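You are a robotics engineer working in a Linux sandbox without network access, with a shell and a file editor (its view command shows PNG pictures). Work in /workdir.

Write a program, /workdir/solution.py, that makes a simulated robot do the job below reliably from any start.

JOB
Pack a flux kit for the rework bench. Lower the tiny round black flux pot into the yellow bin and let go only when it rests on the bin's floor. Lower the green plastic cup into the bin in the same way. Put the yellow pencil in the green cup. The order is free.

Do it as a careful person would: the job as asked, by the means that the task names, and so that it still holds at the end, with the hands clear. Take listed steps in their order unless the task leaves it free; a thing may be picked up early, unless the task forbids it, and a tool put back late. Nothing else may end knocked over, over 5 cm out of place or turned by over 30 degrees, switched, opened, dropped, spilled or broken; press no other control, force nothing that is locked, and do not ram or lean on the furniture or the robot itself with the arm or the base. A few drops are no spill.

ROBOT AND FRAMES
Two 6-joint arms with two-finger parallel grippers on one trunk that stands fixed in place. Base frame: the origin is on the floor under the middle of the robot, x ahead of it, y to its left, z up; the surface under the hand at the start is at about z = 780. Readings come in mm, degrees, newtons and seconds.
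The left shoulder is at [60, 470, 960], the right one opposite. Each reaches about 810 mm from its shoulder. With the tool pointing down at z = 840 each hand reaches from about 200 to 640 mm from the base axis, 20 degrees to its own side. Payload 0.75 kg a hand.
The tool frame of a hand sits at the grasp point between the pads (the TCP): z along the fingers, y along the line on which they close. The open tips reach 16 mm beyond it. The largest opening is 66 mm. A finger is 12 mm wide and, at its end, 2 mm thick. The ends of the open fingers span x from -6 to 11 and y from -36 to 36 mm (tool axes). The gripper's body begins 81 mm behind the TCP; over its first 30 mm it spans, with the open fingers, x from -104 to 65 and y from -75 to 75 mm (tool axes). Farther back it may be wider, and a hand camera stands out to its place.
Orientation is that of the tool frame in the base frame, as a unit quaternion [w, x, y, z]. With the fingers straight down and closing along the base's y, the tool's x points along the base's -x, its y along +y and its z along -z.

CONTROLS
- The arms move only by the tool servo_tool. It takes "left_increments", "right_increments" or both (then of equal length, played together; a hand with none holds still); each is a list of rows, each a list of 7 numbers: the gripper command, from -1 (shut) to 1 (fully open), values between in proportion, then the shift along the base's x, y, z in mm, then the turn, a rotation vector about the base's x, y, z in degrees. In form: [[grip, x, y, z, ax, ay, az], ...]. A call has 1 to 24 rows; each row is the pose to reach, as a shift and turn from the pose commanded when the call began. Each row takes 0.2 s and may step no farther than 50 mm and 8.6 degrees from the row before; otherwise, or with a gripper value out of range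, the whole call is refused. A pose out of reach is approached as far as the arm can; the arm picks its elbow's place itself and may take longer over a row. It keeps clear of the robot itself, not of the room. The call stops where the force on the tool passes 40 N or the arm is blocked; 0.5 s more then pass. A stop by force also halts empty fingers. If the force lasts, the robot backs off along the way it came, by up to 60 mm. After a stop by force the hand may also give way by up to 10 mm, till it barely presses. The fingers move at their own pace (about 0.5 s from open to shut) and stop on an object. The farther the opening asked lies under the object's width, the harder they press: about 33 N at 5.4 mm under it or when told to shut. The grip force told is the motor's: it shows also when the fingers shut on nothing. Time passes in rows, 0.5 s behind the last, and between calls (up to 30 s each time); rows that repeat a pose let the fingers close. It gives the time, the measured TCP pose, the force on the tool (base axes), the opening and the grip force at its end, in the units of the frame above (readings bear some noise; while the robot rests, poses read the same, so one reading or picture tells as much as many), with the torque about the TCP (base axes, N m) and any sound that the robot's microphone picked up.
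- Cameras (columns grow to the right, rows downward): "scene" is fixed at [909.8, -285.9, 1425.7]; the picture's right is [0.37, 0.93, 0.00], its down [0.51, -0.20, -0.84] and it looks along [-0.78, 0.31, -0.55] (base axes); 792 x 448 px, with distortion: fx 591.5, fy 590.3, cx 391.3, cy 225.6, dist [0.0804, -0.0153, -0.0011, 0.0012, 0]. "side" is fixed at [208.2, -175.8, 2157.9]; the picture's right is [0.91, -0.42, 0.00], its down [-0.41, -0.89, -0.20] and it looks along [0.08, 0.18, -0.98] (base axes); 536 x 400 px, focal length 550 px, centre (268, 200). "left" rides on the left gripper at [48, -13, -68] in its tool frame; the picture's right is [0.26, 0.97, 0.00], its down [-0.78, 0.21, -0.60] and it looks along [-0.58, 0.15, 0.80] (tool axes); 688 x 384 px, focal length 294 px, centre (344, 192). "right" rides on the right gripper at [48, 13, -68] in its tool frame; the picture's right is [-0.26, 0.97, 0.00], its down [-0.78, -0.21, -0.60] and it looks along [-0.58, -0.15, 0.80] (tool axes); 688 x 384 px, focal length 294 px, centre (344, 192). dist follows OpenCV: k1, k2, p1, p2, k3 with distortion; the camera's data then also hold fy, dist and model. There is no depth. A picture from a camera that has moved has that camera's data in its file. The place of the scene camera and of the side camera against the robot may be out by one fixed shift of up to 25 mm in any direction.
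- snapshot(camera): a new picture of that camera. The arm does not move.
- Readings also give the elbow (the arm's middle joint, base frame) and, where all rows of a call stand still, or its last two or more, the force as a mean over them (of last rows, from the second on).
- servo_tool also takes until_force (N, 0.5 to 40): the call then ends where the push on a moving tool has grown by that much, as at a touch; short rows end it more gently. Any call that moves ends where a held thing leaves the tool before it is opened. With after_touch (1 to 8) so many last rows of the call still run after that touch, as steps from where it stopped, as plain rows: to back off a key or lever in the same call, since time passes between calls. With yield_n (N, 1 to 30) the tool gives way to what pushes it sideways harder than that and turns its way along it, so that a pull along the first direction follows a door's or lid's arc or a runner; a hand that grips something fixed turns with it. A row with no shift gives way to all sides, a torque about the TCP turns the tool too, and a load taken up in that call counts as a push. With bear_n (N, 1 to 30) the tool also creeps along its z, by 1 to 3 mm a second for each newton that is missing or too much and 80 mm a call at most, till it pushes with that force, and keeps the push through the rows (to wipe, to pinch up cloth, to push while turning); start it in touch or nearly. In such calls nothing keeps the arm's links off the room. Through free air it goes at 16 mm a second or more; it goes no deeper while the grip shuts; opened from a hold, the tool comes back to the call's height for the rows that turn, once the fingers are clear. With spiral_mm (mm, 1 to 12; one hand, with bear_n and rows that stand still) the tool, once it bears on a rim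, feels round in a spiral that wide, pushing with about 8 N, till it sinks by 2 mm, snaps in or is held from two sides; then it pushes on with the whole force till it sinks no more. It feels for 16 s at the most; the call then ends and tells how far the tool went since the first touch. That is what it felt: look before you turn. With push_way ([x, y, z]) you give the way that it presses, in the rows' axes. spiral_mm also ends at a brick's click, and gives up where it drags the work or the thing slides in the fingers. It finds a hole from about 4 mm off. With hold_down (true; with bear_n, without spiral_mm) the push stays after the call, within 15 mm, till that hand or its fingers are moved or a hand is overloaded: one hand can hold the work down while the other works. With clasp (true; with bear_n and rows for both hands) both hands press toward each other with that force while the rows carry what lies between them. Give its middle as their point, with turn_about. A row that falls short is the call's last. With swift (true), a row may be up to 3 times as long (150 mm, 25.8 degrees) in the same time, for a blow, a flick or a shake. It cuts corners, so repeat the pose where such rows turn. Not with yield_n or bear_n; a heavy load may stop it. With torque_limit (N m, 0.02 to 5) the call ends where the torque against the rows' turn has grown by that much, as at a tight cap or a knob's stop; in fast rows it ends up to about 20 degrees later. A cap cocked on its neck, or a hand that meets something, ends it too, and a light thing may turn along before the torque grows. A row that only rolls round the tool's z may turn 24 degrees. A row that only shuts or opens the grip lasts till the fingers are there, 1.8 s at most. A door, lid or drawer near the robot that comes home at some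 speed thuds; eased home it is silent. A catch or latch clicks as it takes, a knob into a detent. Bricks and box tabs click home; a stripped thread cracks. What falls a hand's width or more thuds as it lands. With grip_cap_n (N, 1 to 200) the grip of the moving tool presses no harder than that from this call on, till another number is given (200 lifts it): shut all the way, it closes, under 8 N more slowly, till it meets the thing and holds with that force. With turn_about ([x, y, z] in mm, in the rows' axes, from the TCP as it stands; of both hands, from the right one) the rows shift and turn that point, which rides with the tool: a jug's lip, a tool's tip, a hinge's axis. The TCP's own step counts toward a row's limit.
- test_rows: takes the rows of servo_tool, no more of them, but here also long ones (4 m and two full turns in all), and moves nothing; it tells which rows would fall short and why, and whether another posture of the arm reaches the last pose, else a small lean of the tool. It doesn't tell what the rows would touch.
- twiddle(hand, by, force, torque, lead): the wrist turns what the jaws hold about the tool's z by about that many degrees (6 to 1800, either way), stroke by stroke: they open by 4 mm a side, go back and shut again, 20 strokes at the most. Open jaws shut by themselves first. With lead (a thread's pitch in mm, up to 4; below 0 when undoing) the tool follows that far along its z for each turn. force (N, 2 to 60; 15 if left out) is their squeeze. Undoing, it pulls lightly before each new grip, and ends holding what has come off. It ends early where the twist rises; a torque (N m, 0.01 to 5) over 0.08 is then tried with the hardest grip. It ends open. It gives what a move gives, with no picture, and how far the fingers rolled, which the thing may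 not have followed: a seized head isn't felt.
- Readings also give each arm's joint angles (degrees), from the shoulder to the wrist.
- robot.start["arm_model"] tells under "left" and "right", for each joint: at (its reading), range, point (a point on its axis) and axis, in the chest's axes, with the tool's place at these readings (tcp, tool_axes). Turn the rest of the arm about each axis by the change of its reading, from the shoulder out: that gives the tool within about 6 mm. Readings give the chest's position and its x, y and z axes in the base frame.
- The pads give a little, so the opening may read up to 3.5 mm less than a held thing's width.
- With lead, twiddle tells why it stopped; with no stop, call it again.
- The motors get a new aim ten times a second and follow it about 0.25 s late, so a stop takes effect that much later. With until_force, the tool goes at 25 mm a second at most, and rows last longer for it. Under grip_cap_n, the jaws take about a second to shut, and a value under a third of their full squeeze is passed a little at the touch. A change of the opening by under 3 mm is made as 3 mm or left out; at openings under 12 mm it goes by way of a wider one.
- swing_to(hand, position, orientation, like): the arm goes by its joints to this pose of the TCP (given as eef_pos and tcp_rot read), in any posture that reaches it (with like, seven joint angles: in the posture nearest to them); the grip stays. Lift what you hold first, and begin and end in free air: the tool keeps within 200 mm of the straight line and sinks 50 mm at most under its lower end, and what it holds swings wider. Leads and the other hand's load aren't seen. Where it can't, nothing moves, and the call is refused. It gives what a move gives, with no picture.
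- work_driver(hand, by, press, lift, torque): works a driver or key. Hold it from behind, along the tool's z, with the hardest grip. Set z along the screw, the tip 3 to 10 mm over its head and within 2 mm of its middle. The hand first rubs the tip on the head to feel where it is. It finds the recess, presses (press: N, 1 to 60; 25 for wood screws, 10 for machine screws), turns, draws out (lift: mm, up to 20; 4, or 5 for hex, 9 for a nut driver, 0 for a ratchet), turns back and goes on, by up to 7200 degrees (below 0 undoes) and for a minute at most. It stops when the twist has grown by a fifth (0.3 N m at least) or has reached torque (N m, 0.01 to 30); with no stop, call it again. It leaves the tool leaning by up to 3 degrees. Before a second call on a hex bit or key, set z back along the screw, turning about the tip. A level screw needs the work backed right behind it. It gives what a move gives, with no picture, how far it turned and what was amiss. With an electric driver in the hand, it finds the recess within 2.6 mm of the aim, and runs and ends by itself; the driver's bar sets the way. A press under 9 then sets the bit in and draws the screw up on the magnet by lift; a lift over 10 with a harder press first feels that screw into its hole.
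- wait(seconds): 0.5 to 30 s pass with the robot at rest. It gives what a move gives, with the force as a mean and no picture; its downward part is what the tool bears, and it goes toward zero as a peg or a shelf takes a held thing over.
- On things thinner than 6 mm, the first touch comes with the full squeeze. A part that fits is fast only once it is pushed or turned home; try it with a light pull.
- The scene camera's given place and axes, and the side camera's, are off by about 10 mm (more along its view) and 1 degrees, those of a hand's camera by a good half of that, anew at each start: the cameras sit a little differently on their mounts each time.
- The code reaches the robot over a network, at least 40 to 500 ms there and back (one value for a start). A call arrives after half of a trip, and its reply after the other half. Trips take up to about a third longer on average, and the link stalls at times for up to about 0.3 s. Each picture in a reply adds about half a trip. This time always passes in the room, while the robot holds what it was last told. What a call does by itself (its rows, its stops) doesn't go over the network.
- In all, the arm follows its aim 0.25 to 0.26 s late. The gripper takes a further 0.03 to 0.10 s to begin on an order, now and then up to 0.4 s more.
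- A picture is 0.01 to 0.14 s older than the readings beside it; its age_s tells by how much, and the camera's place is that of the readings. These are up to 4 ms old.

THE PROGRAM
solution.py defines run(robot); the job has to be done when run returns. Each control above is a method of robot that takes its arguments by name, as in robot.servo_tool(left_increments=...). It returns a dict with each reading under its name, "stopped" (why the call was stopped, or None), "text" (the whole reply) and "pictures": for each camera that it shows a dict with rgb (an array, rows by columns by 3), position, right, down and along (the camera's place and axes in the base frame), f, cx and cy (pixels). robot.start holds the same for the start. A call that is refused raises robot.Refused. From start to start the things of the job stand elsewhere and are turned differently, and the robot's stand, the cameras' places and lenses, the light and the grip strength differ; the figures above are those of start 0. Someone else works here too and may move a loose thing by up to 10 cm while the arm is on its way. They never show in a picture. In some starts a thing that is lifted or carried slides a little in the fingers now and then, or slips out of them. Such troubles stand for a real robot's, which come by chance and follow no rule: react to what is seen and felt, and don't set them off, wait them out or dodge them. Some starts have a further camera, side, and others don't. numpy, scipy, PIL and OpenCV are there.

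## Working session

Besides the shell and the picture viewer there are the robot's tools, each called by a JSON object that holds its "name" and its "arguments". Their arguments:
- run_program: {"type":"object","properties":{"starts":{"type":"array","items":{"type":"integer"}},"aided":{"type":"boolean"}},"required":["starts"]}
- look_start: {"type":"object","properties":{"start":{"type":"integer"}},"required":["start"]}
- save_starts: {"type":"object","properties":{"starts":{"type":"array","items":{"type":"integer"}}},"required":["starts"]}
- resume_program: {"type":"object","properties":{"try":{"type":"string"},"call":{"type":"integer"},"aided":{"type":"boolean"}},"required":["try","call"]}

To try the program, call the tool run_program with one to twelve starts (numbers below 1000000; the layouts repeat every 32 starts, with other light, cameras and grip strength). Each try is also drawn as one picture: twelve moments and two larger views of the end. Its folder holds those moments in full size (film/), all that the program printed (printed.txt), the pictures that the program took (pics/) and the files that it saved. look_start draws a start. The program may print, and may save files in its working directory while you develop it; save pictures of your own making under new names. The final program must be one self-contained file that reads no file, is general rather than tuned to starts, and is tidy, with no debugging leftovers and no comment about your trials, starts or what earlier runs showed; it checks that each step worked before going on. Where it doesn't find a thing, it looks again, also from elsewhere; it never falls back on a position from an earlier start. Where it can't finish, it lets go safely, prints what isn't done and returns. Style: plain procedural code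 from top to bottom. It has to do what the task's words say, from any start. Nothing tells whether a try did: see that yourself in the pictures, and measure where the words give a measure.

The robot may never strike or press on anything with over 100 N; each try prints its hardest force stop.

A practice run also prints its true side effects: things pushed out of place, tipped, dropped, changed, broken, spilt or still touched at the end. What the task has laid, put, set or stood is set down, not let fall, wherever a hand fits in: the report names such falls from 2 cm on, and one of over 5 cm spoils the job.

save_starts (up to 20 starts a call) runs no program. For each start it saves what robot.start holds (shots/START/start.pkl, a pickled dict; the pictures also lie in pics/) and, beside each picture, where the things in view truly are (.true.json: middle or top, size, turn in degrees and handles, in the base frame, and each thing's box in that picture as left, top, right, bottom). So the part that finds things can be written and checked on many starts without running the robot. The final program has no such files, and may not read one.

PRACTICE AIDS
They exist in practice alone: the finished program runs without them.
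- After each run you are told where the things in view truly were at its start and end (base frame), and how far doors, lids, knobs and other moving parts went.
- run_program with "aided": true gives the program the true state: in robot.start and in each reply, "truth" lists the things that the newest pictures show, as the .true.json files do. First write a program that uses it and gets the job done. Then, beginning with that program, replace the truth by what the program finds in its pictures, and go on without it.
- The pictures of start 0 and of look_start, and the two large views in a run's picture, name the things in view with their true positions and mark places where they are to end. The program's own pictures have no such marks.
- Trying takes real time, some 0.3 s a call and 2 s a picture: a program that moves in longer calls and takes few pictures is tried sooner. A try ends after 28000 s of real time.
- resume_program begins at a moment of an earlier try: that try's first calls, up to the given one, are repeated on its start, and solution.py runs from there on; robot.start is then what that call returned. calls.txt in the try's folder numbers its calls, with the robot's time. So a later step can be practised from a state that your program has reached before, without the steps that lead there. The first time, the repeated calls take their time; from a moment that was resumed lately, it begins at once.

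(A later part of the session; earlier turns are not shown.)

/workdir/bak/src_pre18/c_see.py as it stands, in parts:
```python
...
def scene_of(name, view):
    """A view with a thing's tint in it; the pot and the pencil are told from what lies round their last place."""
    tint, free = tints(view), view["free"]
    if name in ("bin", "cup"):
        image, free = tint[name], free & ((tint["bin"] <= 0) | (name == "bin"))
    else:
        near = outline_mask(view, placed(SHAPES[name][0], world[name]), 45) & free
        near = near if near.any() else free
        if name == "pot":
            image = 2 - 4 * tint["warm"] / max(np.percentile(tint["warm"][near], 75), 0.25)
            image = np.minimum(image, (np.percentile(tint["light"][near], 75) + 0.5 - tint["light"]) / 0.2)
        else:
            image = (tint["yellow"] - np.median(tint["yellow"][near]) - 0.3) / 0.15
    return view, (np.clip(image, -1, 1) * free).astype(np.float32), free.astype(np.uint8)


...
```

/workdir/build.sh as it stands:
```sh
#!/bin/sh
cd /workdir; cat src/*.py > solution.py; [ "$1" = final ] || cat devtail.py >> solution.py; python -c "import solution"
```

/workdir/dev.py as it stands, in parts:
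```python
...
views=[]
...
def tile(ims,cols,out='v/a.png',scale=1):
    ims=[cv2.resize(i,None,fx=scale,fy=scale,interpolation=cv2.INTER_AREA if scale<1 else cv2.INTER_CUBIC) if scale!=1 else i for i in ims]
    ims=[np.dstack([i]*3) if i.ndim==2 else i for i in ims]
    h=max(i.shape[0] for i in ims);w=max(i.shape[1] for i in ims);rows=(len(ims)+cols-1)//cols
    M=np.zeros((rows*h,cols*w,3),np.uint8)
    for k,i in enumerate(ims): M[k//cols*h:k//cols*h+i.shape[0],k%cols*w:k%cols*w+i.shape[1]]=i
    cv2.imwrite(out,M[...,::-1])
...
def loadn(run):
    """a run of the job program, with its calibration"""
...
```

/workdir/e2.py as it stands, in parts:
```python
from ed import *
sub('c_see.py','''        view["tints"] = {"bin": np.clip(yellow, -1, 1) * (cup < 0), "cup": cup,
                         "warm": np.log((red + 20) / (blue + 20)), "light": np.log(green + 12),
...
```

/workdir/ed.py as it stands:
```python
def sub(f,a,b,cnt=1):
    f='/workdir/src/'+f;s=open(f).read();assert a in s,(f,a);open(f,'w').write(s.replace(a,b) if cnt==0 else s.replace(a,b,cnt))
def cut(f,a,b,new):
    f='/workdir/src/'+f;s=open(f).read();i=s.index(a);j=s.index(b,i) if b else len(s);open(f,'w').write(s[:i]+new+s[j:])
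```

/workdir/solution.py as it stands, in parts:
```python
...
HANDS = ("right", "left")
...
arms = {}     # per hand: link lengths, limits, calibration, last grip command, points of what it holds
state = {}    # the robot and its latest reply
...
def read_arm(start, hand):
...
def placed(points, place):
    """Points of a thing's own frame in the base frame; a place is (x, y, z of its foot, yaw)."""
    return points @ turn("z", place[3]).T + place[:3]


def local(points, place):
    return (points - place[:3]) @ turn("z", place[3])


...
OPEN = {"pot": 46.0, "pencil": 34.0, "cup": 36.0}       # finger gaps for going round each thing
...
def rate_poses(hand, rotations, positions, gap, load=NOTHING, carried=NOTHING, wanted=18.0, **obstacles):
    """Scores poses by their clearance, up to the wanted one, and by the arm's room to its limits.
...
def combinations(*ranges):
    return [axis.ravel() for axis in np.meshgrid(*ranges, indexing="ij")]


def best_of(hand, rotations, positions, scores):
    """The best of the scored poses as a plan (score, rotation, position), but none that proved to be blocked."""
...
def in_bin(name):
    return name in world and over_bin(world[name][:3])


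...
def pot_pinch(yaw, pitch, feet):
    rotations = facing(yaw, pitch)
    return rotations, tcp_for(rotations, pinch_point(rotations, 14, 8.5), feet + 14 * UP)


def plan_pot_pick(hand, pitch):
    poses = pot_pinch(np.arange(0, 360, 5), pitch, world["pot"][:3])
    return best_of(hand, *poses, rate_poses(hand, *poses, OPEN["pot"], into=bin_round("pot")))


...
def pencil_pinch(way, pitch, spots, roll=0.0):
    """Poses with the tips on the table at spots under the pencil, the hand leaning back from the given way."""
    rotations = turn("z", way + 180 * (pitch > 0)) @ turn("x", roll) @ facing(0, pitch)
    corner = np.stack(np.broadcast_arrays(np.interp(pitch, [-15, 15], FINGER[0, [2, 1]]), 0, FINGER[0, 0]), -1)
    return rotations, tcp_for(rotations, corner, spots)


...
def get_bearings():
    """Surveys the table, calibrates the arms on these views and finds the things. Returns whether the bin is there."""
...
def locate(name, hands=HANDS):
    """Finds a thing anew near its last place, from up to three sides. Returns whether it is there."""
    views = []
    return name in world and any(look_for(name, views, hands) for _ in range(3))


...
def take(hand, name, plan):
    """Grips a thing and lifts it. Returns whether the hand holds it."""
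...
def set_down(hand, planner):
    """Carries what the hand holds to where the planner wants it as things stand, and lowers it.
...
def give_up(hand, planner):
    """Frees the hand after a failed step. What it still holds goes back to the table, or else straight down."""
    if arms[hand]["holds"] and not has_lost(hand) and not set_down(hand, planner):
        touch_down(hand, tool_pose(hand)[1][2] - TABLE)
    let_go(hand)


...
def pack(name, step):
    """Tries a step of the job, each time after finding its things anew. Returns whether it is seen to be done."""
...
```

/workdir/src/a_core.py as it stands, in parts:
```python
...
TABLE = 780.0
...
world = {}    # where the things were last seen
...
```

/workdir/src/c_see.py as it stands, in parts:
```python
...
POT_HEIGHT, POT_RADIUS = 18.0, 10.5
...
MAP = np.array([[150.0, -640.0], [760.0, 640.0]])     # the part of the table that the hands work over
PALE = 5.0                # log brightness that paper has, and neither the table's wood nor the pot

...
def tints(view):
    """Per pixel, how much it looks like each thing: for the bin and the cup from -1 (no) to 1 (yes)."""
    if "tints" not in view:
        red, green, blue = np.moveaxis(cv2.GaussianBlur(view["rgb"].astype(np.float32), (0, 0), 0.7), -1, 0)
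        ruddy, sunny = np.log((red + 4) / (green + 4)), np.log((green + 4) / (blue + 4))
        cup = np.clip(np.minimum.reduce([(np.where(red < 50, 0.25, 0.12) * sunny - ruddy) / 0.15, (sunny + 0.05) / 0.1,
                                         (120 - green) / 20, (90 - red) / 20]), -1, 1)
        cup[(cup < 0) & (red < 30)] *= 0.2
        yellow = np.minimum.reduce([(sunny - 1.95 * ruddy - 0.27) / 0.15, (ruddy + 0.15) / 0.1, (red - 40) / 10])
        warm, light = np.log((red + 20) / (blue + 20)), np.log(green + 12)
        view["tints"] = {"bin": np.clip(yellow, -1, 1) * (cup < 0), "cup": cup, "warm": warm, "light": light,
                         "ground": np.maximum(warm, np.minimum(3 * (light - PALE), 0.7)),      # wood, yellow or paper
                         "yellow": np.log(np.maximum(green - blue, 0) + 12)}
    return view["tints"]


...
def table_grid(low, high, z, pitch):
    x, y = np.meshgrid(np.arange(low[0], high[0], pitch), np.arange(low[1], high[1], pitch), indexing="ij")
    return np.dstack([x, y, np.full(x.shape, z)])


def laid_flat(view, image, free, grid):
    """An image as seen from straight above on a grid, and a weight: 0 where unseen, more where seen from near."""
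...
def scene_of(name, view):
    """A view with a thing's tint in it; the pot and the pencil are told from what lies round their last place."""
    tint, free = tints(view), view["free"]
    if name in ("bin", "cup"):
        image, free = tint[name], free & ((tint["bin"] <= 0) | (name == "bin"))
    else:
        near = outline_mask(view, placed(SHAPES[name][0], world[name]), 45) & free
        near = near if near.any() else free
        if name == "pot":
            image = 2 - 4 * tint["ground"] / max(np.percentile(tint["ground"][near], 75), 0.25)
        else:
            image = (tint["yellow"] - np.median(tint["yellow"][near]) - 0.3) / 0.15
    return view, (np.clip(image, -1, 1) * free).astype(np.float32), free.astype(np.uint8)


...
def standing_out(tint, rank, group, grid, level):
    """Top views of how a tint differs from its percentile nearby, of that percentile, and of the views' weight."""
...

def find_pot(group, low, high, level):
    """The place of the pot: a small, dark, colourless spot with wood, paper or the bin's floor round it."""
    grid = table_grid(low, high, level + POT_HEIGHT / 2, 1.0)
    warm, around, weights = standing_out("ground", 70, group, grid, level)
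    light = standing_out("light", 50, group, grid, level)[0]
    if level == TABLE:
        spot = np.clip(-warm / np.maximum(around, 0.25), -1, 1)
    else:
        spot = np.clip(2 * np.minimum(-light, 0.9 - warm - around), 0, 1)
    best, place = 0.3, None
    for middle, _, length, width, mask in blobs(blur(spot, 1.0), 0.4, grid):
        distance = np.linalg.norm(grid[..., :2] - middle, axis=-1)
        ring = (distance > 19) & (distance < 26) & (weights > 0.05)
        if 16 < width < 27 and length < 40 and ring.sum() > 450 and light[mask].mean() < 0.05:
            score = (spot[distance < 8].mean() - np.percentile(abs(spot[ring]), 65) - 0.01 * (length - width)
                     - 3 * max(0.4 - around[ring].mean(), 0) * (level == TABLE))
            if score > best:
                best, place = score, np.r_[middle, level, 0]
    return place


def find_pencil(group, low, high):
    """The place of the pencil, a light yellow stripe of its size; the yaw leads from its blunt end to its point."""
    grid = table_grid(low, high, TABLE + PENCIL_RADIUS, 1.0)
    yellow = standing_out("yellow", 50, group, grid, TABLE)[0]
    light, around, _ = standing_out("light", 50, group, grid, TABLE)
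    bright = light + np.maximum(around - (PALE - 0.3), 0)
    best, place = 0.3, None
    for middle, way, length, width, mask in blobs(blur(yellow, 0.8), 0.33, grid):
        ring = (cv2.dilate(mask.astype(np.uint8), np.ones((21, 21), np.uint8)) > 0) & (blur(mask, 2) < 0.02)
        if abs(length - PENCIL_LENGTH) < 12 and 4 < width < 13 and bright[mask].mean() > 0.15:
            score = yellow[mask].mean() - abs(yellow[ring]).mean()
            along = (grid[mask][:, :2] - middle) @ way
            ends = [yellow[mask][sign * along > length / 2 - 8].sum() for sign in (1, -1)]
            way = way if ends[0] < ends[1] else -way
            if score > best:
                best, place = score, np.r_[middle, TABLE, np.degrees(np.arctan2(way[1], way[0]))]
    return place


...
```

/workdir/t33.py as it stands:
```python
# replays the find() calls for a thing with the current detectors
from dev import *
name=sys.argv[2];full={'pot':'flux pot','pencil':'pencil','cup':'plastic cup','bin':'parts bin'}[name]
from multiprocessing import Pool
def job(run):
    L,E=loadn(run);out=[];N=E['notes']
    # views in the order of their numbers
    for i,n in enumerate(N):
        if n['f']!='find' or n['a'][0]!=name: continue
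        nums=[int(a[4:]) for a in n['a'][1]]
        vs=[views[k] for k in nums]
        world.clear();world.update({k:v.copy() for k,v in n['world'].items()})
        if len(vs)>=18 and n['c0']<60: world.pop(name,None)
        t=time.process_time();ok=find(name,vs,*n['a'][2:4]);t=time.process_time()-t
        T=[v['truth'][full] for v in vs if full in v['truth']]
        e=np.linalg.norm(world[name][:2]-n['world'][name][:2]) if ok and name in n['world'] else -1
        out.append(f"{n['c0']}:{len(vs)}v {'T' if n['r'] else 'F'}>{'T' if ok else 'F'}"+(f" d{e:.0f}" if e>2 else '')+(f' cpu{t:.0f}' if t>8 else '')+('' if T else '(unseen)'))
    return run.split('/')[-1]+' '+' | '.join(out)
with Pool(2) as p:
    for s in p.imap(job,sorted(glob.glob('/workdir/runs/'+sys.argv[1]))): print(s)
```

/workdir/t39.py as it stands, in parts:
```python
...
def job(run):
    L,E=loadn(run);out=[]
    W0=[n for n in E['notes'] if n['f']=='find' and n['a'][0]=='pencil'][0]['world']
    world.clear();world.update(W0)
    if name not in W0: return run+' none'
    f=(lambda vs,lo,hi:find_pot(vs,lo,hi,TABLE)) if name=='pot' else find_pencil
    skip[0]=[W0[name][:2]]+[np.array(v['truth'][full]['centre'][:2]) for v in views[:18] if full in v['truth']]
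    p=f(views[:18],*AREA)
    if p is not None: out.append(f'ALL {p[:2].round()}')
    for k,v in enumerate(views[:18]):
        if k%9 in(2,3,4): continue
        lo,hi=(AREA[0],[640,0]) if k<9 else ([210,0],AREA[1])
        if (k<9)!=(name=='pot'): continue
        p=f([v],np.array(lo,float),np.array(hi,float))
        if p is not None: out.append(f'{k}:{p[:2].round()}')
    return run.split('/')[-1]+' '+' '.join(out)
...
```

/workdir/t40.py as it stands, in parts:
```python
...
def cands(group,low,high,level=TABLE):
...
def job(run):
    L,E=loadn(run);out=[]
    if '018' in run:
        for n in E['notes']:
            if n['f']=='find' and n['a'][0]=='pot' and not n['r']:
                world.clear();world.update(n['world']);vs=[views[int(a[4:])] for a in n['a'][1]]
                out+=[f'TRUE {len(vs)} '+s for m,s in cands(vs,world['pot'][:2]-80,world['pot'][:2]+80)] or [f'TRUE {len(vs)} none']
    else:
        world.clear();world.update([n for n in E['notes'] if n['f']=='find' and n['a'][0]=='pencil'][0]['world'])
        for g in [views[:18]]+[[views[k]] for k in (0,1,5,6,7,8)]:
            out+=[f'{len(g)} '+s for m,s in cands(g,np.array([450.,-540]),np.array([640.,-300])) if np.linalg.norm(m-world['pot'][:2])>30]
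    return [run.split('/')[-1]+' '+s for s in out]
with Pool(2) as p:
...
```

```bash
cd /workdir && cat > e3.py <<'EOF'
from ed import *
sub('c_see.py','''            image = 2 - 4 * tint["ground"] / max(np.percentile(tint["ground"][near], 75), 0.25)
''','''            image = 2 - 4 * tint["warm"] / max(np.percentile(tint["warm"][near], 75), 0.25)
            image = np.minimum(image, (np.percentile(tint["light"][near], 75) + 0.5 - tint["light"]) / 0.2)
''')
sub('c_see.py','PALE = 5.0                # log brightness that paper has, and neither the table\'s wood nor the pot','PALE = 4.8                # log brightness that paper passes, and neither the table\'s wood nor the pot')
sub('c_see.py','around - (PALE - 0.3)','around - PALE')
cut('c_see.py','def find_pot','    if level == TABLE:','''def find_pot(group, low, high, level):
    """The place of the pot: a small, dark, colourless spot on the table's wood or on the bin's floor.
    On paper it takes three views to tell it from print."""
    grid = table_grid(low, high, level + POT_HEIGHT / 2, 1.0)
    warm, around, weights = standing_out("ground" if len(group) > 2 else "warm", 70, group, grid, level)
    light, lit, _ = standing_out("light", 50, group, grid, level)
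    darker = light + np.maximum(lit - (PALE - 0.2), 0) * (level == TABLE)
''')
sub('c_see.py','light[mask].mean() < 0.05','darker[mask].mean() < 0.05')
EOF
python e3.py; sed -i 's/if k%9 in(2,3,4): continue/if k%9 in(2,3,4): continue\n        vs=[v] if k%9 in (0,5,7) else [v,views[k-1],views[k-k%9+(7 if k%9==1 else 1)]]/; s/p=f(\[v\],/p=f(vs,/' t39.py;  python t33.py '018_*' pot; python t39.py '01[012]_*' pot
```

```text
018_start17 57:18v T>T cpu12 | 89:1v T>T | 149:1v F>F | 153:2v F>F | 157:3v F>T d5 | 174:1v F>F | 178:2v F>F | 182:3v F>T d3 | 237:18v F>T d4 cpu9
018_start32 57:18v T>T cpu12 | 74:1v T>T | 93:1v T>T | 96:1v T>T | 151:18v T>T cpu9
018_start42 57:18v T>T | 75:1v T>T | 98:1v T>T | 155:1v F>F | 160:2v F>F | 164:3v F>T d3 | 219:18v F>T d3 cpu8
010_start12 1:[ 581. -449.] 8:[ 581. -447.]
010_start5 1:[ 507. -456.] 8:[ 508. -454.]
011_start1 1:[ 567. -453.] 6:[ 570. -447.] 8:[ 568. -451.]
011_start13 8:[ 580. -442.]
011_start2 1:[ 573. -451.] 8:[ 574. -450.]
011_start4 1:[ 613. -409.] 8:[ 620. -356.]
011_start8 1:[ 614. -452.] 6:[ 616. -449.] 8:[ 614. -452.]
011_start9 ALL [ 569. -447.] 1:[ 566. -450.] 6:[ 569. -446.] 8:[ 566. -448.]
012_start16 1:[ 574. -398.] 8:[ 575. -397.]
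012_start19 1:[ 567. -452.] 6:[ 570. -448.] 8:[ 568. -451.]
012_start37 8:[ 510. -454.]
```

```bash
cd /workdir && python t33.py '01[012]_*' pot | sed 's/ cpu[0-9]*//g; s/[0-9]*:[0-9]*v T>T | //g'
```

```text
010_start0 121:1v T>T
010_start10 123:1v T>T
010_start12 123:1v T>T
010_start5 116:1v T>T
011_start1 121:1v T>T
011_start11 123:1v T>T
011_start13 120:1v T>T
011_start14 125:1v T>T
011_start15 123:1v T>T
011_start2 123:1v T>T
011_start3 121:1v T>T
011_start4 121:1v T>T
011_start6 57:18v T>T d6 | 121:1v T>T
011_start7 124:1v T>T
011_start8 124:1v T>T
011_start9 120:1v T>T
012_start16 137:1v F>T d7 | 141:2v F>T d5 | 145:3v F>T d4 | 150:1v F>T d7 | 154:2v F>T d5 | 158:3v F>T d4 | 214:18v F>T d408 | 341:1v T>T
012_start17 274:1v T>T
012_start18 315:1v T>T
012_start19 258:1v T>T
012_start32 302:1v T>T
012_start33 237:1v T>T
012_start34 265:1v T>T
012_start35 338:1v T>T
012_start36 237:1v T>T
012_start37 235:1v F>F | 240:2v T>T
012_start38 57:18v T>T d4 | 333:1v T>T
012_start39 243:1v T>T
```

```bash
cd /workdir && python - <<'EOF'
from dev import *
ims=[]
for run,c in (('011_start9',(569,-447)),('011_start4',(616,-380)),('012_start16',(575,-397))):
    L,E=loadn(run)
    grid=table_grid(np.array(c)-75,np.array(c)+75,TABLE+9,0.5)
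    for k in (1,6,8,5):
        v=views[k]
        im,w=laid_flat(v,v['rgb'],v['free'],grid);ims.append(im)
tile(ims,4)
EOF
```

```text
(no output)
```

View /workdir/v/a.png

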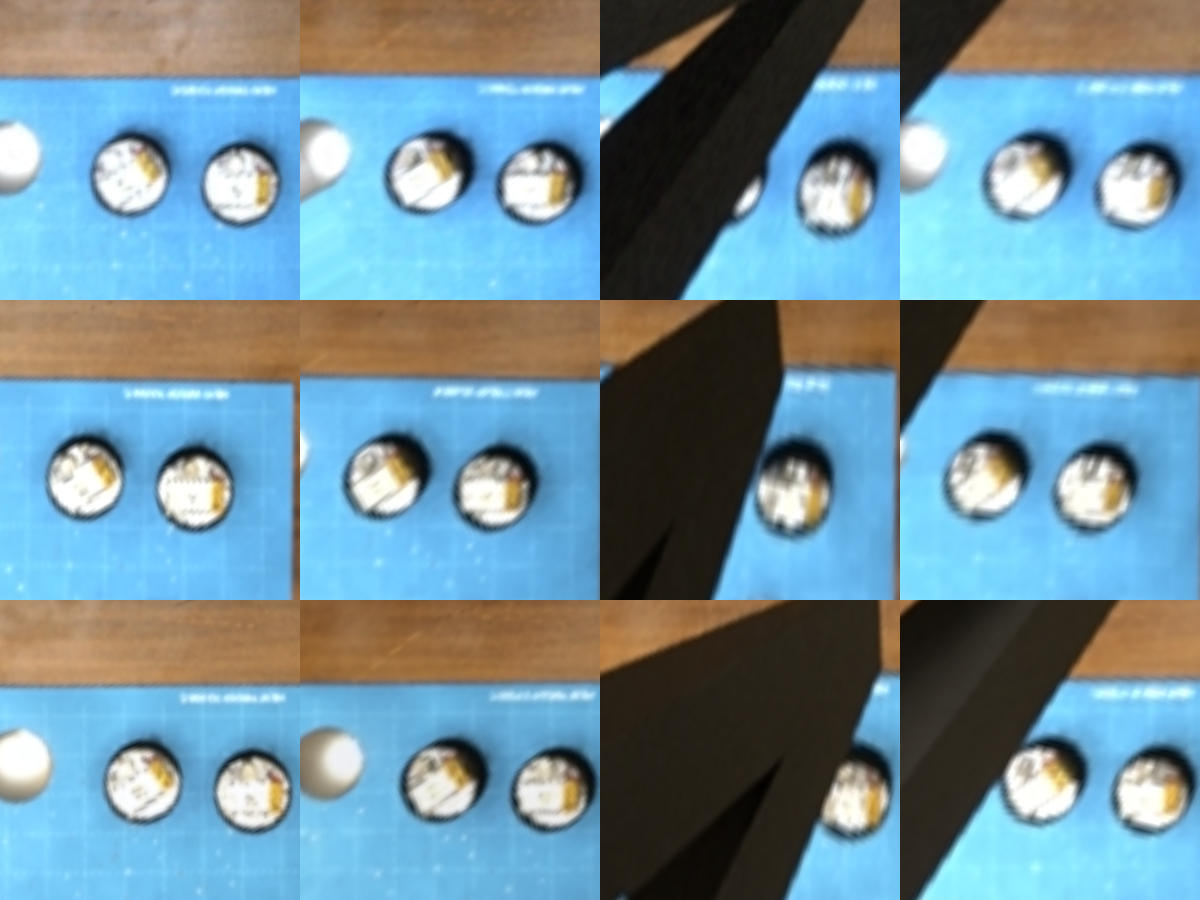

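```bash
cd /workdir && python - <<'EOF'
s=open('t40.py').read()
s=s.replace("[[views[k]] for k in (0,1,5,6,7,8)]","[[views[k] for k in g] for g in ((0,1,7),(6,5,1),(8,7,1),(5,6,8),(0,7,8),(0,1,6))]")
s=s.replace("light[mask].mean() < 0.05","(light+np.maximum(lg-4.6,0))[mask].mean() < 0.05").replace("pale{","fill{mask.sum()/length/width:.2f} pale{")
s=s.replace("if n['f']=='find' and n['a'][0]=='pot' and not n['r']:","if n['f']=='find' and n['a'][0]=='pot' and not n['r'] and len(n['a'][1])>2:")
s=s.replace("    return [run","        out+=['REAL '+s for m,s in cands(views[:18],world['pot'][:2]-70,world['pot'][:2]+70) if np.linalg.norm(m-world['pot'][:2])<30]\n    return [run")
open('t40.py','w').write(s)
EOF
python t40.py | sort -k2,2 | cut -c5-
```

```text
start9 18 [ 569. -447.] s0.49 core0.68 r65 0.02 r90 0.08 39x22 light4.49 fill0.50 pale0.95
start12 3 [ 580. -451.] s0.58 core0.74 r65 0.00 r90 0.02 39x23 light3.98 fill0.59 pale0.94
start12 3 [ 581. -447.] s0.51 core0.69 r65 0.00 r90 0.09 40x22 light4.28 fill0.52 pale0.89
start12 3 [ 581. -449.] s0.53 core0.70 r65 0.00 r90 0.11 40x22 light4.21 fill0.54 pale0.91
start12 3 [ 587. -442.] s0.51 core0.66 r65 0.00 r90 0.47 39x25 light3.78 fill0.55 pale0.85
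start5 3 [ 507. -456.] s0.44 core0.62 r65 0.00 r90 0.11 40x22 light4.54 fill0.48 pale0.86
start5 3 [ 508. -454.] s0.37 core0.56 r65 0.00 r90 0.03 39x20 light4.78 fill0.44 pale0.87
start1 3 [ 567. -453.] s0.56 core0.73 r65 0.00 r90 0.12 39x22 light4.43 fill0.55 pale0.91
start1 3 [ 568. -451.] s0.49 core0.68 r65 0.00 r90 0.00 36x17 light4.62 fill0.54 pale0.97
start1 3 [ 570. -447.] s0.52 core0.70 r65 0.00 r90 0.13 40x22 light4.48 fill0.52 pale0.91
start1 3 [ 573. -399.] s0.45 core0.63 r65 0.00 r90 0.03 39x20 light4.67 fill0.48 pale0.90
start1 3 [ 573. -444.] s0.61 core0.76 r65 0.00 r90 0.44 39x23 light3.91 fill0.61 pale0.77
start13 3 [ 580. -442.] s0.49 core0.66 r65 0.00 r90 0.00 39x22 light4.46 fill0.46 pale0.93
start13 3 [ 580. -447.] s0.58 core0.73 r65 0.00 r90 0.04 40x25 light4.10 fill0.57 pale0.93
start13 3 [ 586. -438.] s0.60 core0.74 r65 0.00 r90 0.57 39x26 light3.84 fill0.56 pale0.84
start14 3 [ 587. -432.] s0.63 core0.91 r65 0.19 r90 1.00 36x27 light3.74 fill0.67 pale0.49
start2 3 [ 573. -451.] s0.47 core0.64 r65 0.00 r90 0.00 38x21 light4.51 fill0.50 pale0.96
start2 3 [ 573. -453.] s0.47 core0.63 r65 0.00 r90 0.00 39x23 light4.39 fill0.53 pale0.95
start2 3 [ 574. -450.] s0.45 core0.63 r65 0.00 r90 0.00 38x19 light4.59 fill0.47 pale0.96
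start2 3 [ 578. -399.] s0.54 core0.68 r65 0.00 r90 0.11 39x26 light4.35 fill0.49 pale0.94
start2 3 [ 580. -444.] s0.63 core0.79 r65 0.00 r90 0.17 39x23 light4.08 fill0.57 pale0.91
start2 3 [ 584. -390.] s0.51 core0.67 r65 0.00 r90 0.05 39x24 light4.25 fill0.53 pale0.94
start4 3 [ 613. -409.] s0.47 core0.64 r65 0.00 r90 0.00 38x20 light4.54 fill0.52 pale0.95
start4 3 [ 614. -409.] s0.36 core0.56 r65 0.00 r90 0.00 38x18 light4.69 fill0.49 pale0.95
start4 3 [ 618. -400.] s0.53 core0.70 r65 0.00 r90 0.06 38x22 light4.00 fill0.59 pale0.94
start4 3 [ 619. -356.] s0.44 core0.60 r65 0.00 r90 0.09 40x24 light4.60 fill0.43 pale0.89
start4 3 [ 620. -349.] s0.67 core0.88 r65 0.00 r90 0.00 40x18 light4.02 fill0.64 pale0.94
start4 3 [ 620. -356.] s0.45 core0.60 r65 0.00 r90 0.11 40x25 light4.58 fill0.43 pale0.89
start4 3 [ 622. -347.] s0.61 core0.78 r65 0.00 r90 0.05 38x21 light4.26 fill0.63 pale0.93
start8 3 [ 614. -452.] s0.37 core0.56 r65 0.00 r90 0.02 38x19 light4.53 fill0.44 pale0.96
start8 3 [ 614. -452.] s0.37 core0.56 r65 0.00 r90 0.02 38x19 light4.53 fill0.44 pale0.96
start8 3 [ 616. -449.] s0.42 core0.57 r65 0.00 r90 0.10 40x24 light4.37 fill0.42 pale0.93
start8 3 [ 616. -449.] s0.42 core0.57 r65 0.00 r90 0.10 40x24 light4.37 fill0.42 pale0.93
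start8 3 [ 618. -445.] s0.49 core0.65 r65 0.00 r90 0.04 39x22 light3.89 fill0.56 pale0.93
start8 3 [ 622. -392.] s0.56 core0.73 r65 0.00 r90 0.00 38x21 light4.10 fill0.62 pale0.96
start9 3 [ 566. -448.] s0.49 core0.68 r65 0.00 r90 0.00 36x17 light4.65 fill0.53 pale0.97
start9 3 [ 566. -450.] s0.46 core0.65 r65 0.00 r90 0.00 38x19 light4.60 fill0.52 pale0.97
start9 3 [ 566. -452.] s0.49 core0.66 r65 0.00 r90 0.00 38x20 light4.41 fill0.52 pale0.95
start9 3 [ 568. -447.] s0.49 core0.64 r65 0.00 r90 0.08 39x23 light4.53 fill0.46 pale0.94
start9 3 [ 569. -446.] s0.58 core0.74 r65 0.00 r90 0.03 37x21 light4.44 fill0.53 pale0.96
start9 3 [ 571. -397.] s0.38 core0.56 r65 0.00 r90 0.02 39x21 light4.77 fill0.44 pale0.95
start9 3 [ 571. -444.] s0.64 core0.81 r65 0.00 r90 0.05 37x21 light4.13 fill0.62 pale0.93
start9 3 [ 572. -396.] s0.45 core0.63 r65 0.00 r90 0.02 39x21 light4.69 fill0.47 pale0.93
start9 3 [ 572. -398.] s0.54 core0.69 r65 0.00 r90 0.04 38x23 light4.42 fill0.57 pale0.94
start9 3 [ 574. -392.] s0.40 core0.56 r65 0.00 r90 0.09 40x24 light4.72 fill0.47 pale0.91
start9 3 [ 575. -390.] s0.59 core0.75 r65 0.00 r90 0.04 38x21 light4.38 fill0.64 pale0.95
start16 3 [ 574. -398.] s0.44 core0.62 r65 0.00 r90 0.02 39x20 light4.58 fill0.51 pale0.93
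start16 3 [ 574. -399.] s0.49 core0.67 r65 0.00 r90 0.06 40x22 light4.29 fill0.55 pale0.87
start16 3 [ 575. -397.] s0.36 core0.55 r65 0.00 r90 0.00 37x18 light4.73 fill0.44 pale0.95
start16 3 [ 580. -387.] s0.53 core0.67 r65 0.00 r90 0.18 39x24 light3.98 fill0.53 pale0.88
start16 3 [ 583. -336.] s0.56 core0.71 r65 0.00 r90 0.13 39x24 light4.32 fill0.52 pale0.92
start19 3 [ 566. -455.] s0.60 core0.76 r65 0.00 r90 0.01 40x23 light4.17 fill0.59 pale0.91
start19 3 [ 567. -452.] s0.51 core0.69 r65 0.00 r90 0.02 39x21 light4.49 fill0.55 pale0.94
start19 3 [ 568. -451.] s0.46 core0.65 r65 0.00 r90 0.00 37x18 light4.61 fill0.52 pale0.96
start19 3 [ 570. -448.] s0.53 core0.68 r65 0.00 r90 0.12 39x23 light4.43 fill0.48 pale0.93
start19 3 [ 571. -401.] s0.50 core0.65 r65 0.00 r90 0.15 40x25 light4.32 fill0.55 pale0.88
start19 3 [ 572. -400.] s0.41 core0.58 r65 0.00 r90 0.09 40x23 light4.63 fill0.49 pale0.92
start19 3 [ 573. -399.] s0.34 core0.53 r65 0.00 r90 0.01 39x20 light4.78 fill0.44 pale0.92
start19 3 [ 573. -446.] s0.58 core0.75 r65 0.00 r90 0.48 39x22 light3.97 fill0.61 pale0.82
start36 3 [ 619. -399.] s0.67 core0.82 r65 0.00 r90 0.15 39x24 light3.86 fill0.60 pale0.93
start36 3 [ 623. -350.] s0.66 core0.82 r65 0.00 r90 0.00 39x22 light3.06 fill0.63 pale0.96
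start37 3 [ 510. -454.] s0.42 core0.61 r65 0.00 r90 0.02 38x19 light4.75 fill0.45 pale0.88
start37 3 [ 514. -449.] s0.54 core0.71 r65 0.02 r90 0.68 40x25 light3.88 fill0.59 pale0.72
start0 REAL [ 333. -261.] s0.60 core0.71 r65 0.09 r90 0.13 21x19 light4.20 fill0.80 pale0.00
start10 REAL [ 257. -278.] s0.73 core0.87 r65 0.10 r90 0.13 25x21 light3.91 fill0.81 pale0.00
start12 REAL [ 333. -330.] s0.54 core0.61 r65 0.05 r90 0.08 22x19 light4.24 fill0.75 pale0.00
start5 REAL [ 447. -388.] s0.56 core0.68 r65 0.11 r90 0.15 20x19 light4.58 fill0.79 pale0.00
start1 REAL [ 506. -413.] s0.44 core0.65 r65 0.16 r90 0.20 25x20 light4.44 fill0.78 pale0.00
start11 REAL [ 240. -285.] s0.67 core0.78 r65 0.09 r90 0.12 23x21 light3.98 fill0.76 pale0.00
start13 REAL [ 316. -376.] s0.59 core0.76 r65 0.12 r90 0.16 26x21 light4.07 fill0.76 pale0.00
start14 REAL [ 465. -168.] s0.82 core0.88 r65 0.05 r90 0.10 23x21 light4.08 fill0.80 pale0.00
start15 REAL [ 457. -293.] s0.61 core0.68 r65 0.04 r90 0.06 22x19 light4.12 fill0.81 pale0.00
start2 REAL [ 336. -247.] s0.75 core0.82 r65 0.05 r90 0.10 23x21 light4.18 fill0.78 pale0.00
start3 REAL [ 329. -304.] s0.71 core0.79 r65 0.06 r90 0.10 22x20 light4.31 fill0.77 pale0.00
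start4 REAL [ 358. -219.] s0.66 core0.74 r65 0.06 r90 0.09 21x20 light4.05 fill0.80 pale0.00
start6 REAL [ 314. -255.] s0.58 core0.70 r65 0.08 r90 0.15 23x19 light3.94 fill0.82 pale0.00
start7 REAL [ 462. -299.] s0.66 core0.75 r65 0.06 r90 0.09 23x20 light4.27 fill0.76 pale0.00
start8 REAL [ 385. -275.] s0.51 core0.59 r65 0.05 r90 0.11 19x17 light4.45 fill0.80 pale0.00
start9 REAL [ 332. -321.] s0.66 core0.73 r65 0.05 r90 0.09 23x21 light4.53 fill0.78 pale0.00
start16 REAL [ 317. -283.] s0.58 core0.66 r65 0.06 r90 0.09 20x18 light4.36 fill0.77 pale0.00
start17 REAL [ 456. -256.] s0.62 core0.71 r65 0.06 r90 0.10 24x21 light4.10 fill0.76 pale0.00
start18 REAL [ 510. -249.] s0.71 core0.82 r65 0.05 r90 0.07 26x20 light4.07 fill0.79 pale0.00
start19 REAL [ 418. -336.] s0.69 core0.76 r65 0.06 r90 0.11 22x20 light4.41 fill0.82 pale0.00
start32 REAL [ 333. -261.] s0.61 core0.73 r65 0.10 r90 0.13 21x19 light4.27 fill0.78 pale0.00
start33 REAL [ 508. -415.] s0.52 core0.69 r65 0.13 r90 0.17 24x20 light4.45 fill0.76 pale0.00
start34 REAL [ 335. -245.] s0.62 core0.68 r65 0.04 r90 0.08 21x20 light3.96 fill0.79 pale0.00
start35 REAL [ 330. -303.] s0.69 core0.77 r65 0.06 r90 0.10 22x21 light4.18 fill0.77 pale0.00
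start36 REAL [ 360. -217.] s0.68 core0.78 r65 0.08 r90 0.10 22x21 light4.09 fill0.76 pale0.00
start37 REAL [ 448. -388.] s0.68 core0.81 r65 0.13 r90 0.19 23x22 light4.33 fill0.78 pale0.00
start38 REAL [ 315. -254.] s0.59 core0.71 r65 0.07 r90 0.15 25x20 light3.92 fill0.80 pale0.00
start39 REAL [ 462. -299.] s0.77 core0.85 r65 0.06 r90 0.08 24x22 light4.10 fill0.78 pale0.00
start17 TRUE 18 [537. -38.] s0.61 core0.68 r65 0.03 r90 0.05 25x21 light3.85 fill0.78 pale1.00
start17 TRUE 3 [537. -37.] s0.68 core0.71 r65 0.00 r90 0.03 25x22 light3.94 fill0.75 pale1.00
start17 TRUE 3 [537. -37.] s0.70 core0.71 r65 0.00 r90 0.04 24x23 light3.90 fill0.84 pale1.00
start42 TRUE 18 [496. -94.] s0.63 core0.75 r65 0.10 r90 0.15 23x21 light4.07 fill0.71 pale0.35
start42 TRUE 3 [492. -90.] s0.58 core0.80 r65 0.18 r90 0.22 26x22 light4.32 fill0.76 pale0.31
```

```bash
cd /workdir && cat > e4.py <<'EOF'
from ed import *
cut('c_see.py','def find_pot','    if level == TABLE:','''def find_pot(group, low, high, level):
    """The place of the pot: a small, dark, colourless spot on the table's wood or on the bin's floor.
    On paper or a mat it takes three views, in which it comes out round, to tell it from other dark spots."""
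    grid = table_grid(low, high, level + POT_HEIGHT / 2, 1.0)
    tint, longest = ("ground", 32) if len(group) > 2 else ("warm", 40)
    warm, around, weights = standing_out(tint, 70, group, grid, level)
    light = standing_out("light", 50, group, grid, level)[0]
''')
sub('c_see.py','darker[mask].mean() < 0.05','light[mask].mean() < 0.05')
sub('c_see.py','length < 40 and ring','length < longest and ring')
sub('c_see.py','# wood, yellow or paper','# wood, bin, paper or mat')
sub('c_see.py','that paper passes, and neither the table\'s wood nor the pot','that paper and mats pass, and the pot does not')
EOF
python e4.py;  python t33.py '018_*' pot; python t39.py '01[012]_*' pot; python t33.py '012_*' pot | sed 's/ cpu[0-9]*//g; s/[0-9]*:[0-9]*v T>T | //g'
```

```text
018_start17 57:18v T>T cpu11 | 89:1v T>T | 149:1v F>F | 153:2v F>F | 157:3v F>T d5 | 174:1v F>F | 178:2v F>F | 182:3v F>T d3 | 237:18v F>T d4 cpu10
018_start32 57:18v T>T cpu10 | 74:1v T>T | 93:1v T>T | 96:1v T>T | 151:18v T>T cpu9
018_start42 57:18v T>T | 75:1v T>T | 98:1v T>T | 155:1v F>F | 160:2v F>F | 164:3v F>T d3 | 219:18v F>T d3 cpu10
012_start16 137:1v F>T d7 | 141:2v F>T d5 | 145:3v F>T d4 | 150:1v F>T d7 | 154:2v F>T d5 | 158:3v F>T d4 | 214:18v F>F | 341:1v T>T
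012_start17 274:1v T>T
012_start18 315:1v T>T
012_start19 258:1v T>T
012_start32 302:1v T>T
012_start33 237:1v T>T
012_start34 265:1v T>T
012_start35 338:1v T>T
012_start36 237:1v T>T
012_start37 235:1v F>F | 240:2v T>T
012_start38 57:18v T>T d4 | 333:1v T>T
012_start39 243:1v T>T
```

```bash
cd /workdir && cat > exptail3.py <<'EOF'

def _truth(name):
    T=state['reply'].get('truth') or [];T=T['things'] if isinstance(T,dict) else T
    p=[t for t in T if t['name'].split()[-1]==name]
    return p[0] if p else None
_lower=lower;_inj=[]
def lower(hand,rotation,position,height):
    ok=_lower(hand,rotation,position,height)
    key=(arms[hand]['holds'],height)
    if state.get('inject') and key in(('pot',60),('cup',60),('pencil',108)) and key not in _inj:
        _inj.append(key);old=world['bin'].copy();world['bin']=old+np.array([[25,-45,0,12],[-30,35,0,0],[20,50,0,-20]][len(_inj)-1])
        if in_bin('pot') or arms[hand]['holds']!='pot': world['pot'][:3]=placed(local(world['pot'][:3],old),world['bin'])
        print('injected',key)
    return ok
_job=_run
def _run(robot):
    state.update(robot=robot, reply=robot.start, surveys=0, blocked=[], put=set())
    arms.update({hand: read_arm(robot.start, hand) for hand in HANDS})
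    paper=np.array(_truth('list')['centre'])
    get_bearings()
    keep=state['clutter'];state['clutter']=[(top,np.full(im.shape,200.0)) for top,im in keep]
    home=world['pencil'].copy()
    for spot in (paper[:2]+[-5,60],paper[:2]+[-55,75],home[:2]):
        ok=locate('pencil');print('pencil located',ok,world['pencil'].round(),_truth('pencil') and _truth('pencil')['centre'])
        if not ok and _truth('pencil'): world['pencil'][:2]=_truth('pencil')['centre'][:2]
        flip,pitch=combinations([0,180],[-15,0,15])
        takes=pencil_pinch(world['pencil'][3]+flip,pitch,world['pencil'][:3]+0*pitch[:,None])
        sc=rate_poses('left',*takes,OPEN['pencil']);k=np.argmax(sc-abs(pitch+15));pick=(sc[k],takes[0][k],takes[1][k])
        ways=np.arange(0,360,15)
        lays=pencil_pinch(ways,pitch[k],np.r_[spot,TABLE]+0*ways[:,None]);lay=best_of('left',*lays,rate_poses('left',*lays,OPEN['pencil']))
        print(pick[0],lay[0])
        if np.isfinite(lay[0]) and not(take('left','pencil',pick) and set_down('left',lambda:lay)): give_up('left',lambda:pick)
    home=world['pot'].copy()
    for spot in ([555,-300],):
        ok=locate('pot');print('pot located',ok,world['pot'].round(),_truth('pot') and _truth('pot')['centre'])
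        poses=pot_pinch(np.arange(0,360,5),-22,np.r_[spot,TABLE])
        plan=best_of('right',*poses,rate_poses('right',*poses,OPEN['pot']))
        pick=plan_pot_pick('right',-22)
        if np.isfinite(plan[0]) and not(take('right','pot',pick) and set_down('right',lambda:plan)): give_up('right',lambda:pick)
    state['clutter']=keep;state['inject']=True
    for n,s in (('pot',pack_pot),('pencil',pack_pencil),('cup',pack_cup)): print(n,pack(n,s))
EOF
./build.sh && cat exptail3.py >> solution.py && python -c "import solution"
```

```text
(no output)
```

{"name": "run_program", "arguments": {"starts": [49,64], "aided": true}}

```text
start 49: the program ran to its end; ended at 2224 s after 1255 calls; force stops 1, the hardest at 40 N; side effects: none; picture: runs/019_start49/film.png
truly, at the start (base frame, mm): flux pot middle [457.0, -254.0, 789.0], turned 146.0 degrees; parts bin middle [329.0, -33.0, 843.0], turned -51.0 degrees; plastic cup middle [391.0, 160.0, 833.0], turned -60.0 degrees; pencil middle [263.0, 311.0, 784.0], turned 149.0 degrees; test jig erase button middle [584.0, 391.0, 821.0], slid to -0.0 (shut 0.0, open 2.0); glue box middle [320.0, -368.0, 789.0], turned -90.0 degrees; test jig test button middle [584.0, 435.0, 821.0], slid to -0.0 (shut 0.0, open 2.0); build list middle [560.0, 43.0, 780.0], its own corners [[518.0, 155.0, 780.0], [489.0, -53.0, 780.0], [603.0, -69.0, 780.0], [632.0, 139.0, 780.0]], 100% lying open; wristwatch middle [671.0, 148.0, 802.0], turned -90.0 degrees; test jig middle [615.0, 435.0, 809.0], turned -90.0 degrees
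truly, at the end (base frame, mm): flux pot middle [560.0, -292.0, 791.0], turned 106.0 degrees; parts bin middle [329.0, -33.0, 843.0], turned -51.0 degrees; plastic cup middle [391.0, 160.0, 833.0], turned -60.0 degrees; pencil middle [307.0, 466.0, 784.0], turned -15.0 degrees; build list middle [561.0, 43.0, 780.0], its own corners [[523.0, 157.0, 780.0], [487.0, -50.0, 780.0], [600.0, -70.0, 780.0], [636.0, 137.0, 780.0]], 100% lying open; glue box middle [320.0, -368.0, 789.0], turned -90.0 degrees; wristwatch middle [671.0, 148.0, 802.0], turned -90.0 degrees; top gift box lid middle [732.0, -145.0, 945.0], turned to -0.0 degrees (shut 0.0, open 150.0); top gift box middle [734.0, -146.0, 918.0], turned -96.0 degrees; first part of the holed strap middle [694.0, 122.0, 796.0], turned to 0.3 degrees (shut -40.0, open 40.0); middle gift box lid middle [736.0, -141.0, 890.0], turned to -0.0 degrees (shut 0.0, open 150.0); case back middle [530.0, -470.0, 785.0], turned -90.0 degrees; smudged case back middle [530.0, -518.0, 785.0], turned -90.0 degrees; antistatic brush middle [569.0, -275.0, 786.0], turned 0.0 degrees; circuit board middle [535.0, -405.0, 790.0], turned -55.0 degrees; circuit board middle [723.0, -59.0, 795.0], turned -90.0 degrees
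truly, parts that move: test jig erase button slides from 0 (shut) to 2 (open) mm: -0 at the start, -0 to -0 on the way, -0 at the end; test jig test button slides from 0 (shut) to 2 (open) mm: -0 at the start, -0 to -0 on the way, -0 at the end; top gift box lid turns from 0 (shut) to 150 (open) degrees: -0 at the start, -0 to -0 on the way, -0 at the end; middle gift box lid turns from 0 (shut) to 150 (open) degrees: -0 at the start, -0 to -0 on the way, -0 at the end; bottom gift box lid turns from 0 (shut) to 150 (open) degrees: -0 at the start, -0 to -0 on the way, -0 at the end; test jig power switch slides from 0 (shut) to 12 (open) mm: 0 at the start, 0 to 0 on the way, 0 at the end; second part of the stud strap turns from -40 (shut) to 40 (open) degrees: -0.1 at the start, -0.1 to -0.1 on the way, -0.1 at the end; test jig flash button slides from 0 (shut) to 2 (open) mm: -0 at the start, -0 to -0 on the way, -0 at the end
pencil located True [266. 307. 780. 149.] [263.0, 311.0, 784.0]
27.61250565478398 -inf
pencil located True [266. 307. 780. 149.] [263.0, 311.0, 784.0]
27.614109802767715 26.692616177886674
pencil located True [501. 116. 780. -60.] [502.0, 119.0, 784.0]
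26.62196799705249 28.03506733894677
pot located True [ 453. -255.  780.    0.] [457.0, -254.0, 789.0]
pot False
injected ('pencil', 108)
pencil False
cup False

start 64: the program ran to its end; ended at 1089 s after 701 calls; force stops 0; side effects: none; picture: runs/019_start64/film.png
truly, at the start (base frame, mm): flux pot middle [332.0, -262.0, 789.0], turned -106.0 degrees; parts bin middle [364.0, -55.0, 843.0], turned 160.0 degrees; plastic cup middle [385.0, 213.0, 833.0], turned 149.0 degrees; pencil middle [253.0, 332.0, 784.0], turned -85.0 degrees; build list middle [560.0, 43.0, 780.0], its own corners [[518.0, 155.0, 780.0], [489.0, -53.0, 780.0], [603.0, -69.0, 780.0], [632.0, 139.0, 780.0]], 100% lying open; glue box middle [320.0, -368.0, 789.0], turned -90.0 degrees; test jig erase button middle [584.0, 391.0, 821.0], slid to -0.0 (shut 0.0, open 2.0); test jig power switch middle [545.0, 441.0, 827.0], slid to 0.0 (shut 0.0, open 12.0)
truly, at the end (base frame, mm): flux pot middle [553.0, -301.0, 792.0], turned -156.0 degrees; parts bin middle [364.0, -55.0, 843.0], turned 160.0 degrees; plastic cup middle [363.0, -62.0, 837.0], turned 178.0 degrees; pencil middle [362.0, -61.0, 824.0], turned -104.0 degrees; build list middle [561.0, 44.0, 780.0], its own corners [[520.0, 156.0, 780.0], [488.0, -51.0, 780.0], [602.0, -69.0, 780.0], [634.0, 139.0, 780.0]], 100% lying open; glue box middle [320.0, -368.0, 789.0], turned -90.0 degrees; antistatic brush middle [569.0, -275.0, 786.0], turned 0.0 degrees; circuit board middle [540.0, -350.0, 790.0], turned -90.0 degrees; open watch head middle [540.0, -350.0, 789.0], turned -90.0 degrees; top gift box lid middle [732.0, -145.0, 945.0], turned to -0.0 degrees (shut 0.0, open 150.0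); top gift box middle [735.0, -146.0, 918.0], turned -96.0 degrees; middle gift box lid middle [736.0, -141.0, 890.0], turned to -0.0 degrees (shut 0.0, open 150.0); test jig power switch middle [545.0, 441.0, 827.0], slid to 0.0 (shut 0.0, open 12.0); bottom gift box lid middle [731.0, -139.0, 834.0], turned to -0.0 degrees (shut 0.0, open 150.0); middle gift box middle [739.0, -141.0, 863.0], turned -94.0 degrees; circuit board middle [723.0, -59.0, 795.0], turned -90.0 degrees
truly, parts that move: test jig erase button slides from 0 (shut) to 2 (open) mm: -0 at the start, -0 to -0 on the way, -0 at the end; test jig power switch slides from 0 (shut) to 12 (open) mm: 0 at the start, 0 to 0 on the way, 0 at the end; test jig flash button slides from 0 (shut) to 2 (open) mm: -0 at the start, -0 to -0 on the way, -0 at the end; test jig test button slides from 0 (shut) to 2 (open) mm: -0 at the start, -0 to -0 on the way, -0 at the end; top gift box lid turns from 0 (shut) to 150 (open) degrees: -0 at the start, -0 to -0 on the way, -0 at the end; middle gift box lid turns from 0 (shut) to 150 (open) degrees: -0 at the start, -0 to -0 on the way, -0 at the end; bottom gift box lid turns from 0 (shut) to 150 (open) degrees: -0 at the start, -0 to -0 on the way, -0 at the end; test jig clamp turns from 0 (shut) to 100 (open) degrees: -0 at the start, -0 to -0 on the way, -0 at the end
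pencil located True [255. 334. 780. -85.] [253.0, 332.0, 784.0]
24.179026024863944 26.46049921693788
pencil located True [546. 115. 780. 135.] [543.0, 119.0, 784.0]
27.660604086927457 27.81221356828991
pencil located True [504. 117. 780. 117.] [503.0, 121.0, 784.0]
27.825556832573934 27.764909614297093
pot located True [ 330. -261.  780.    0.] [332.0, -262.0, 789.0]
pot False
injected ('pencil', 108)
pencil True
injected ('cup', 60)
cup True
```

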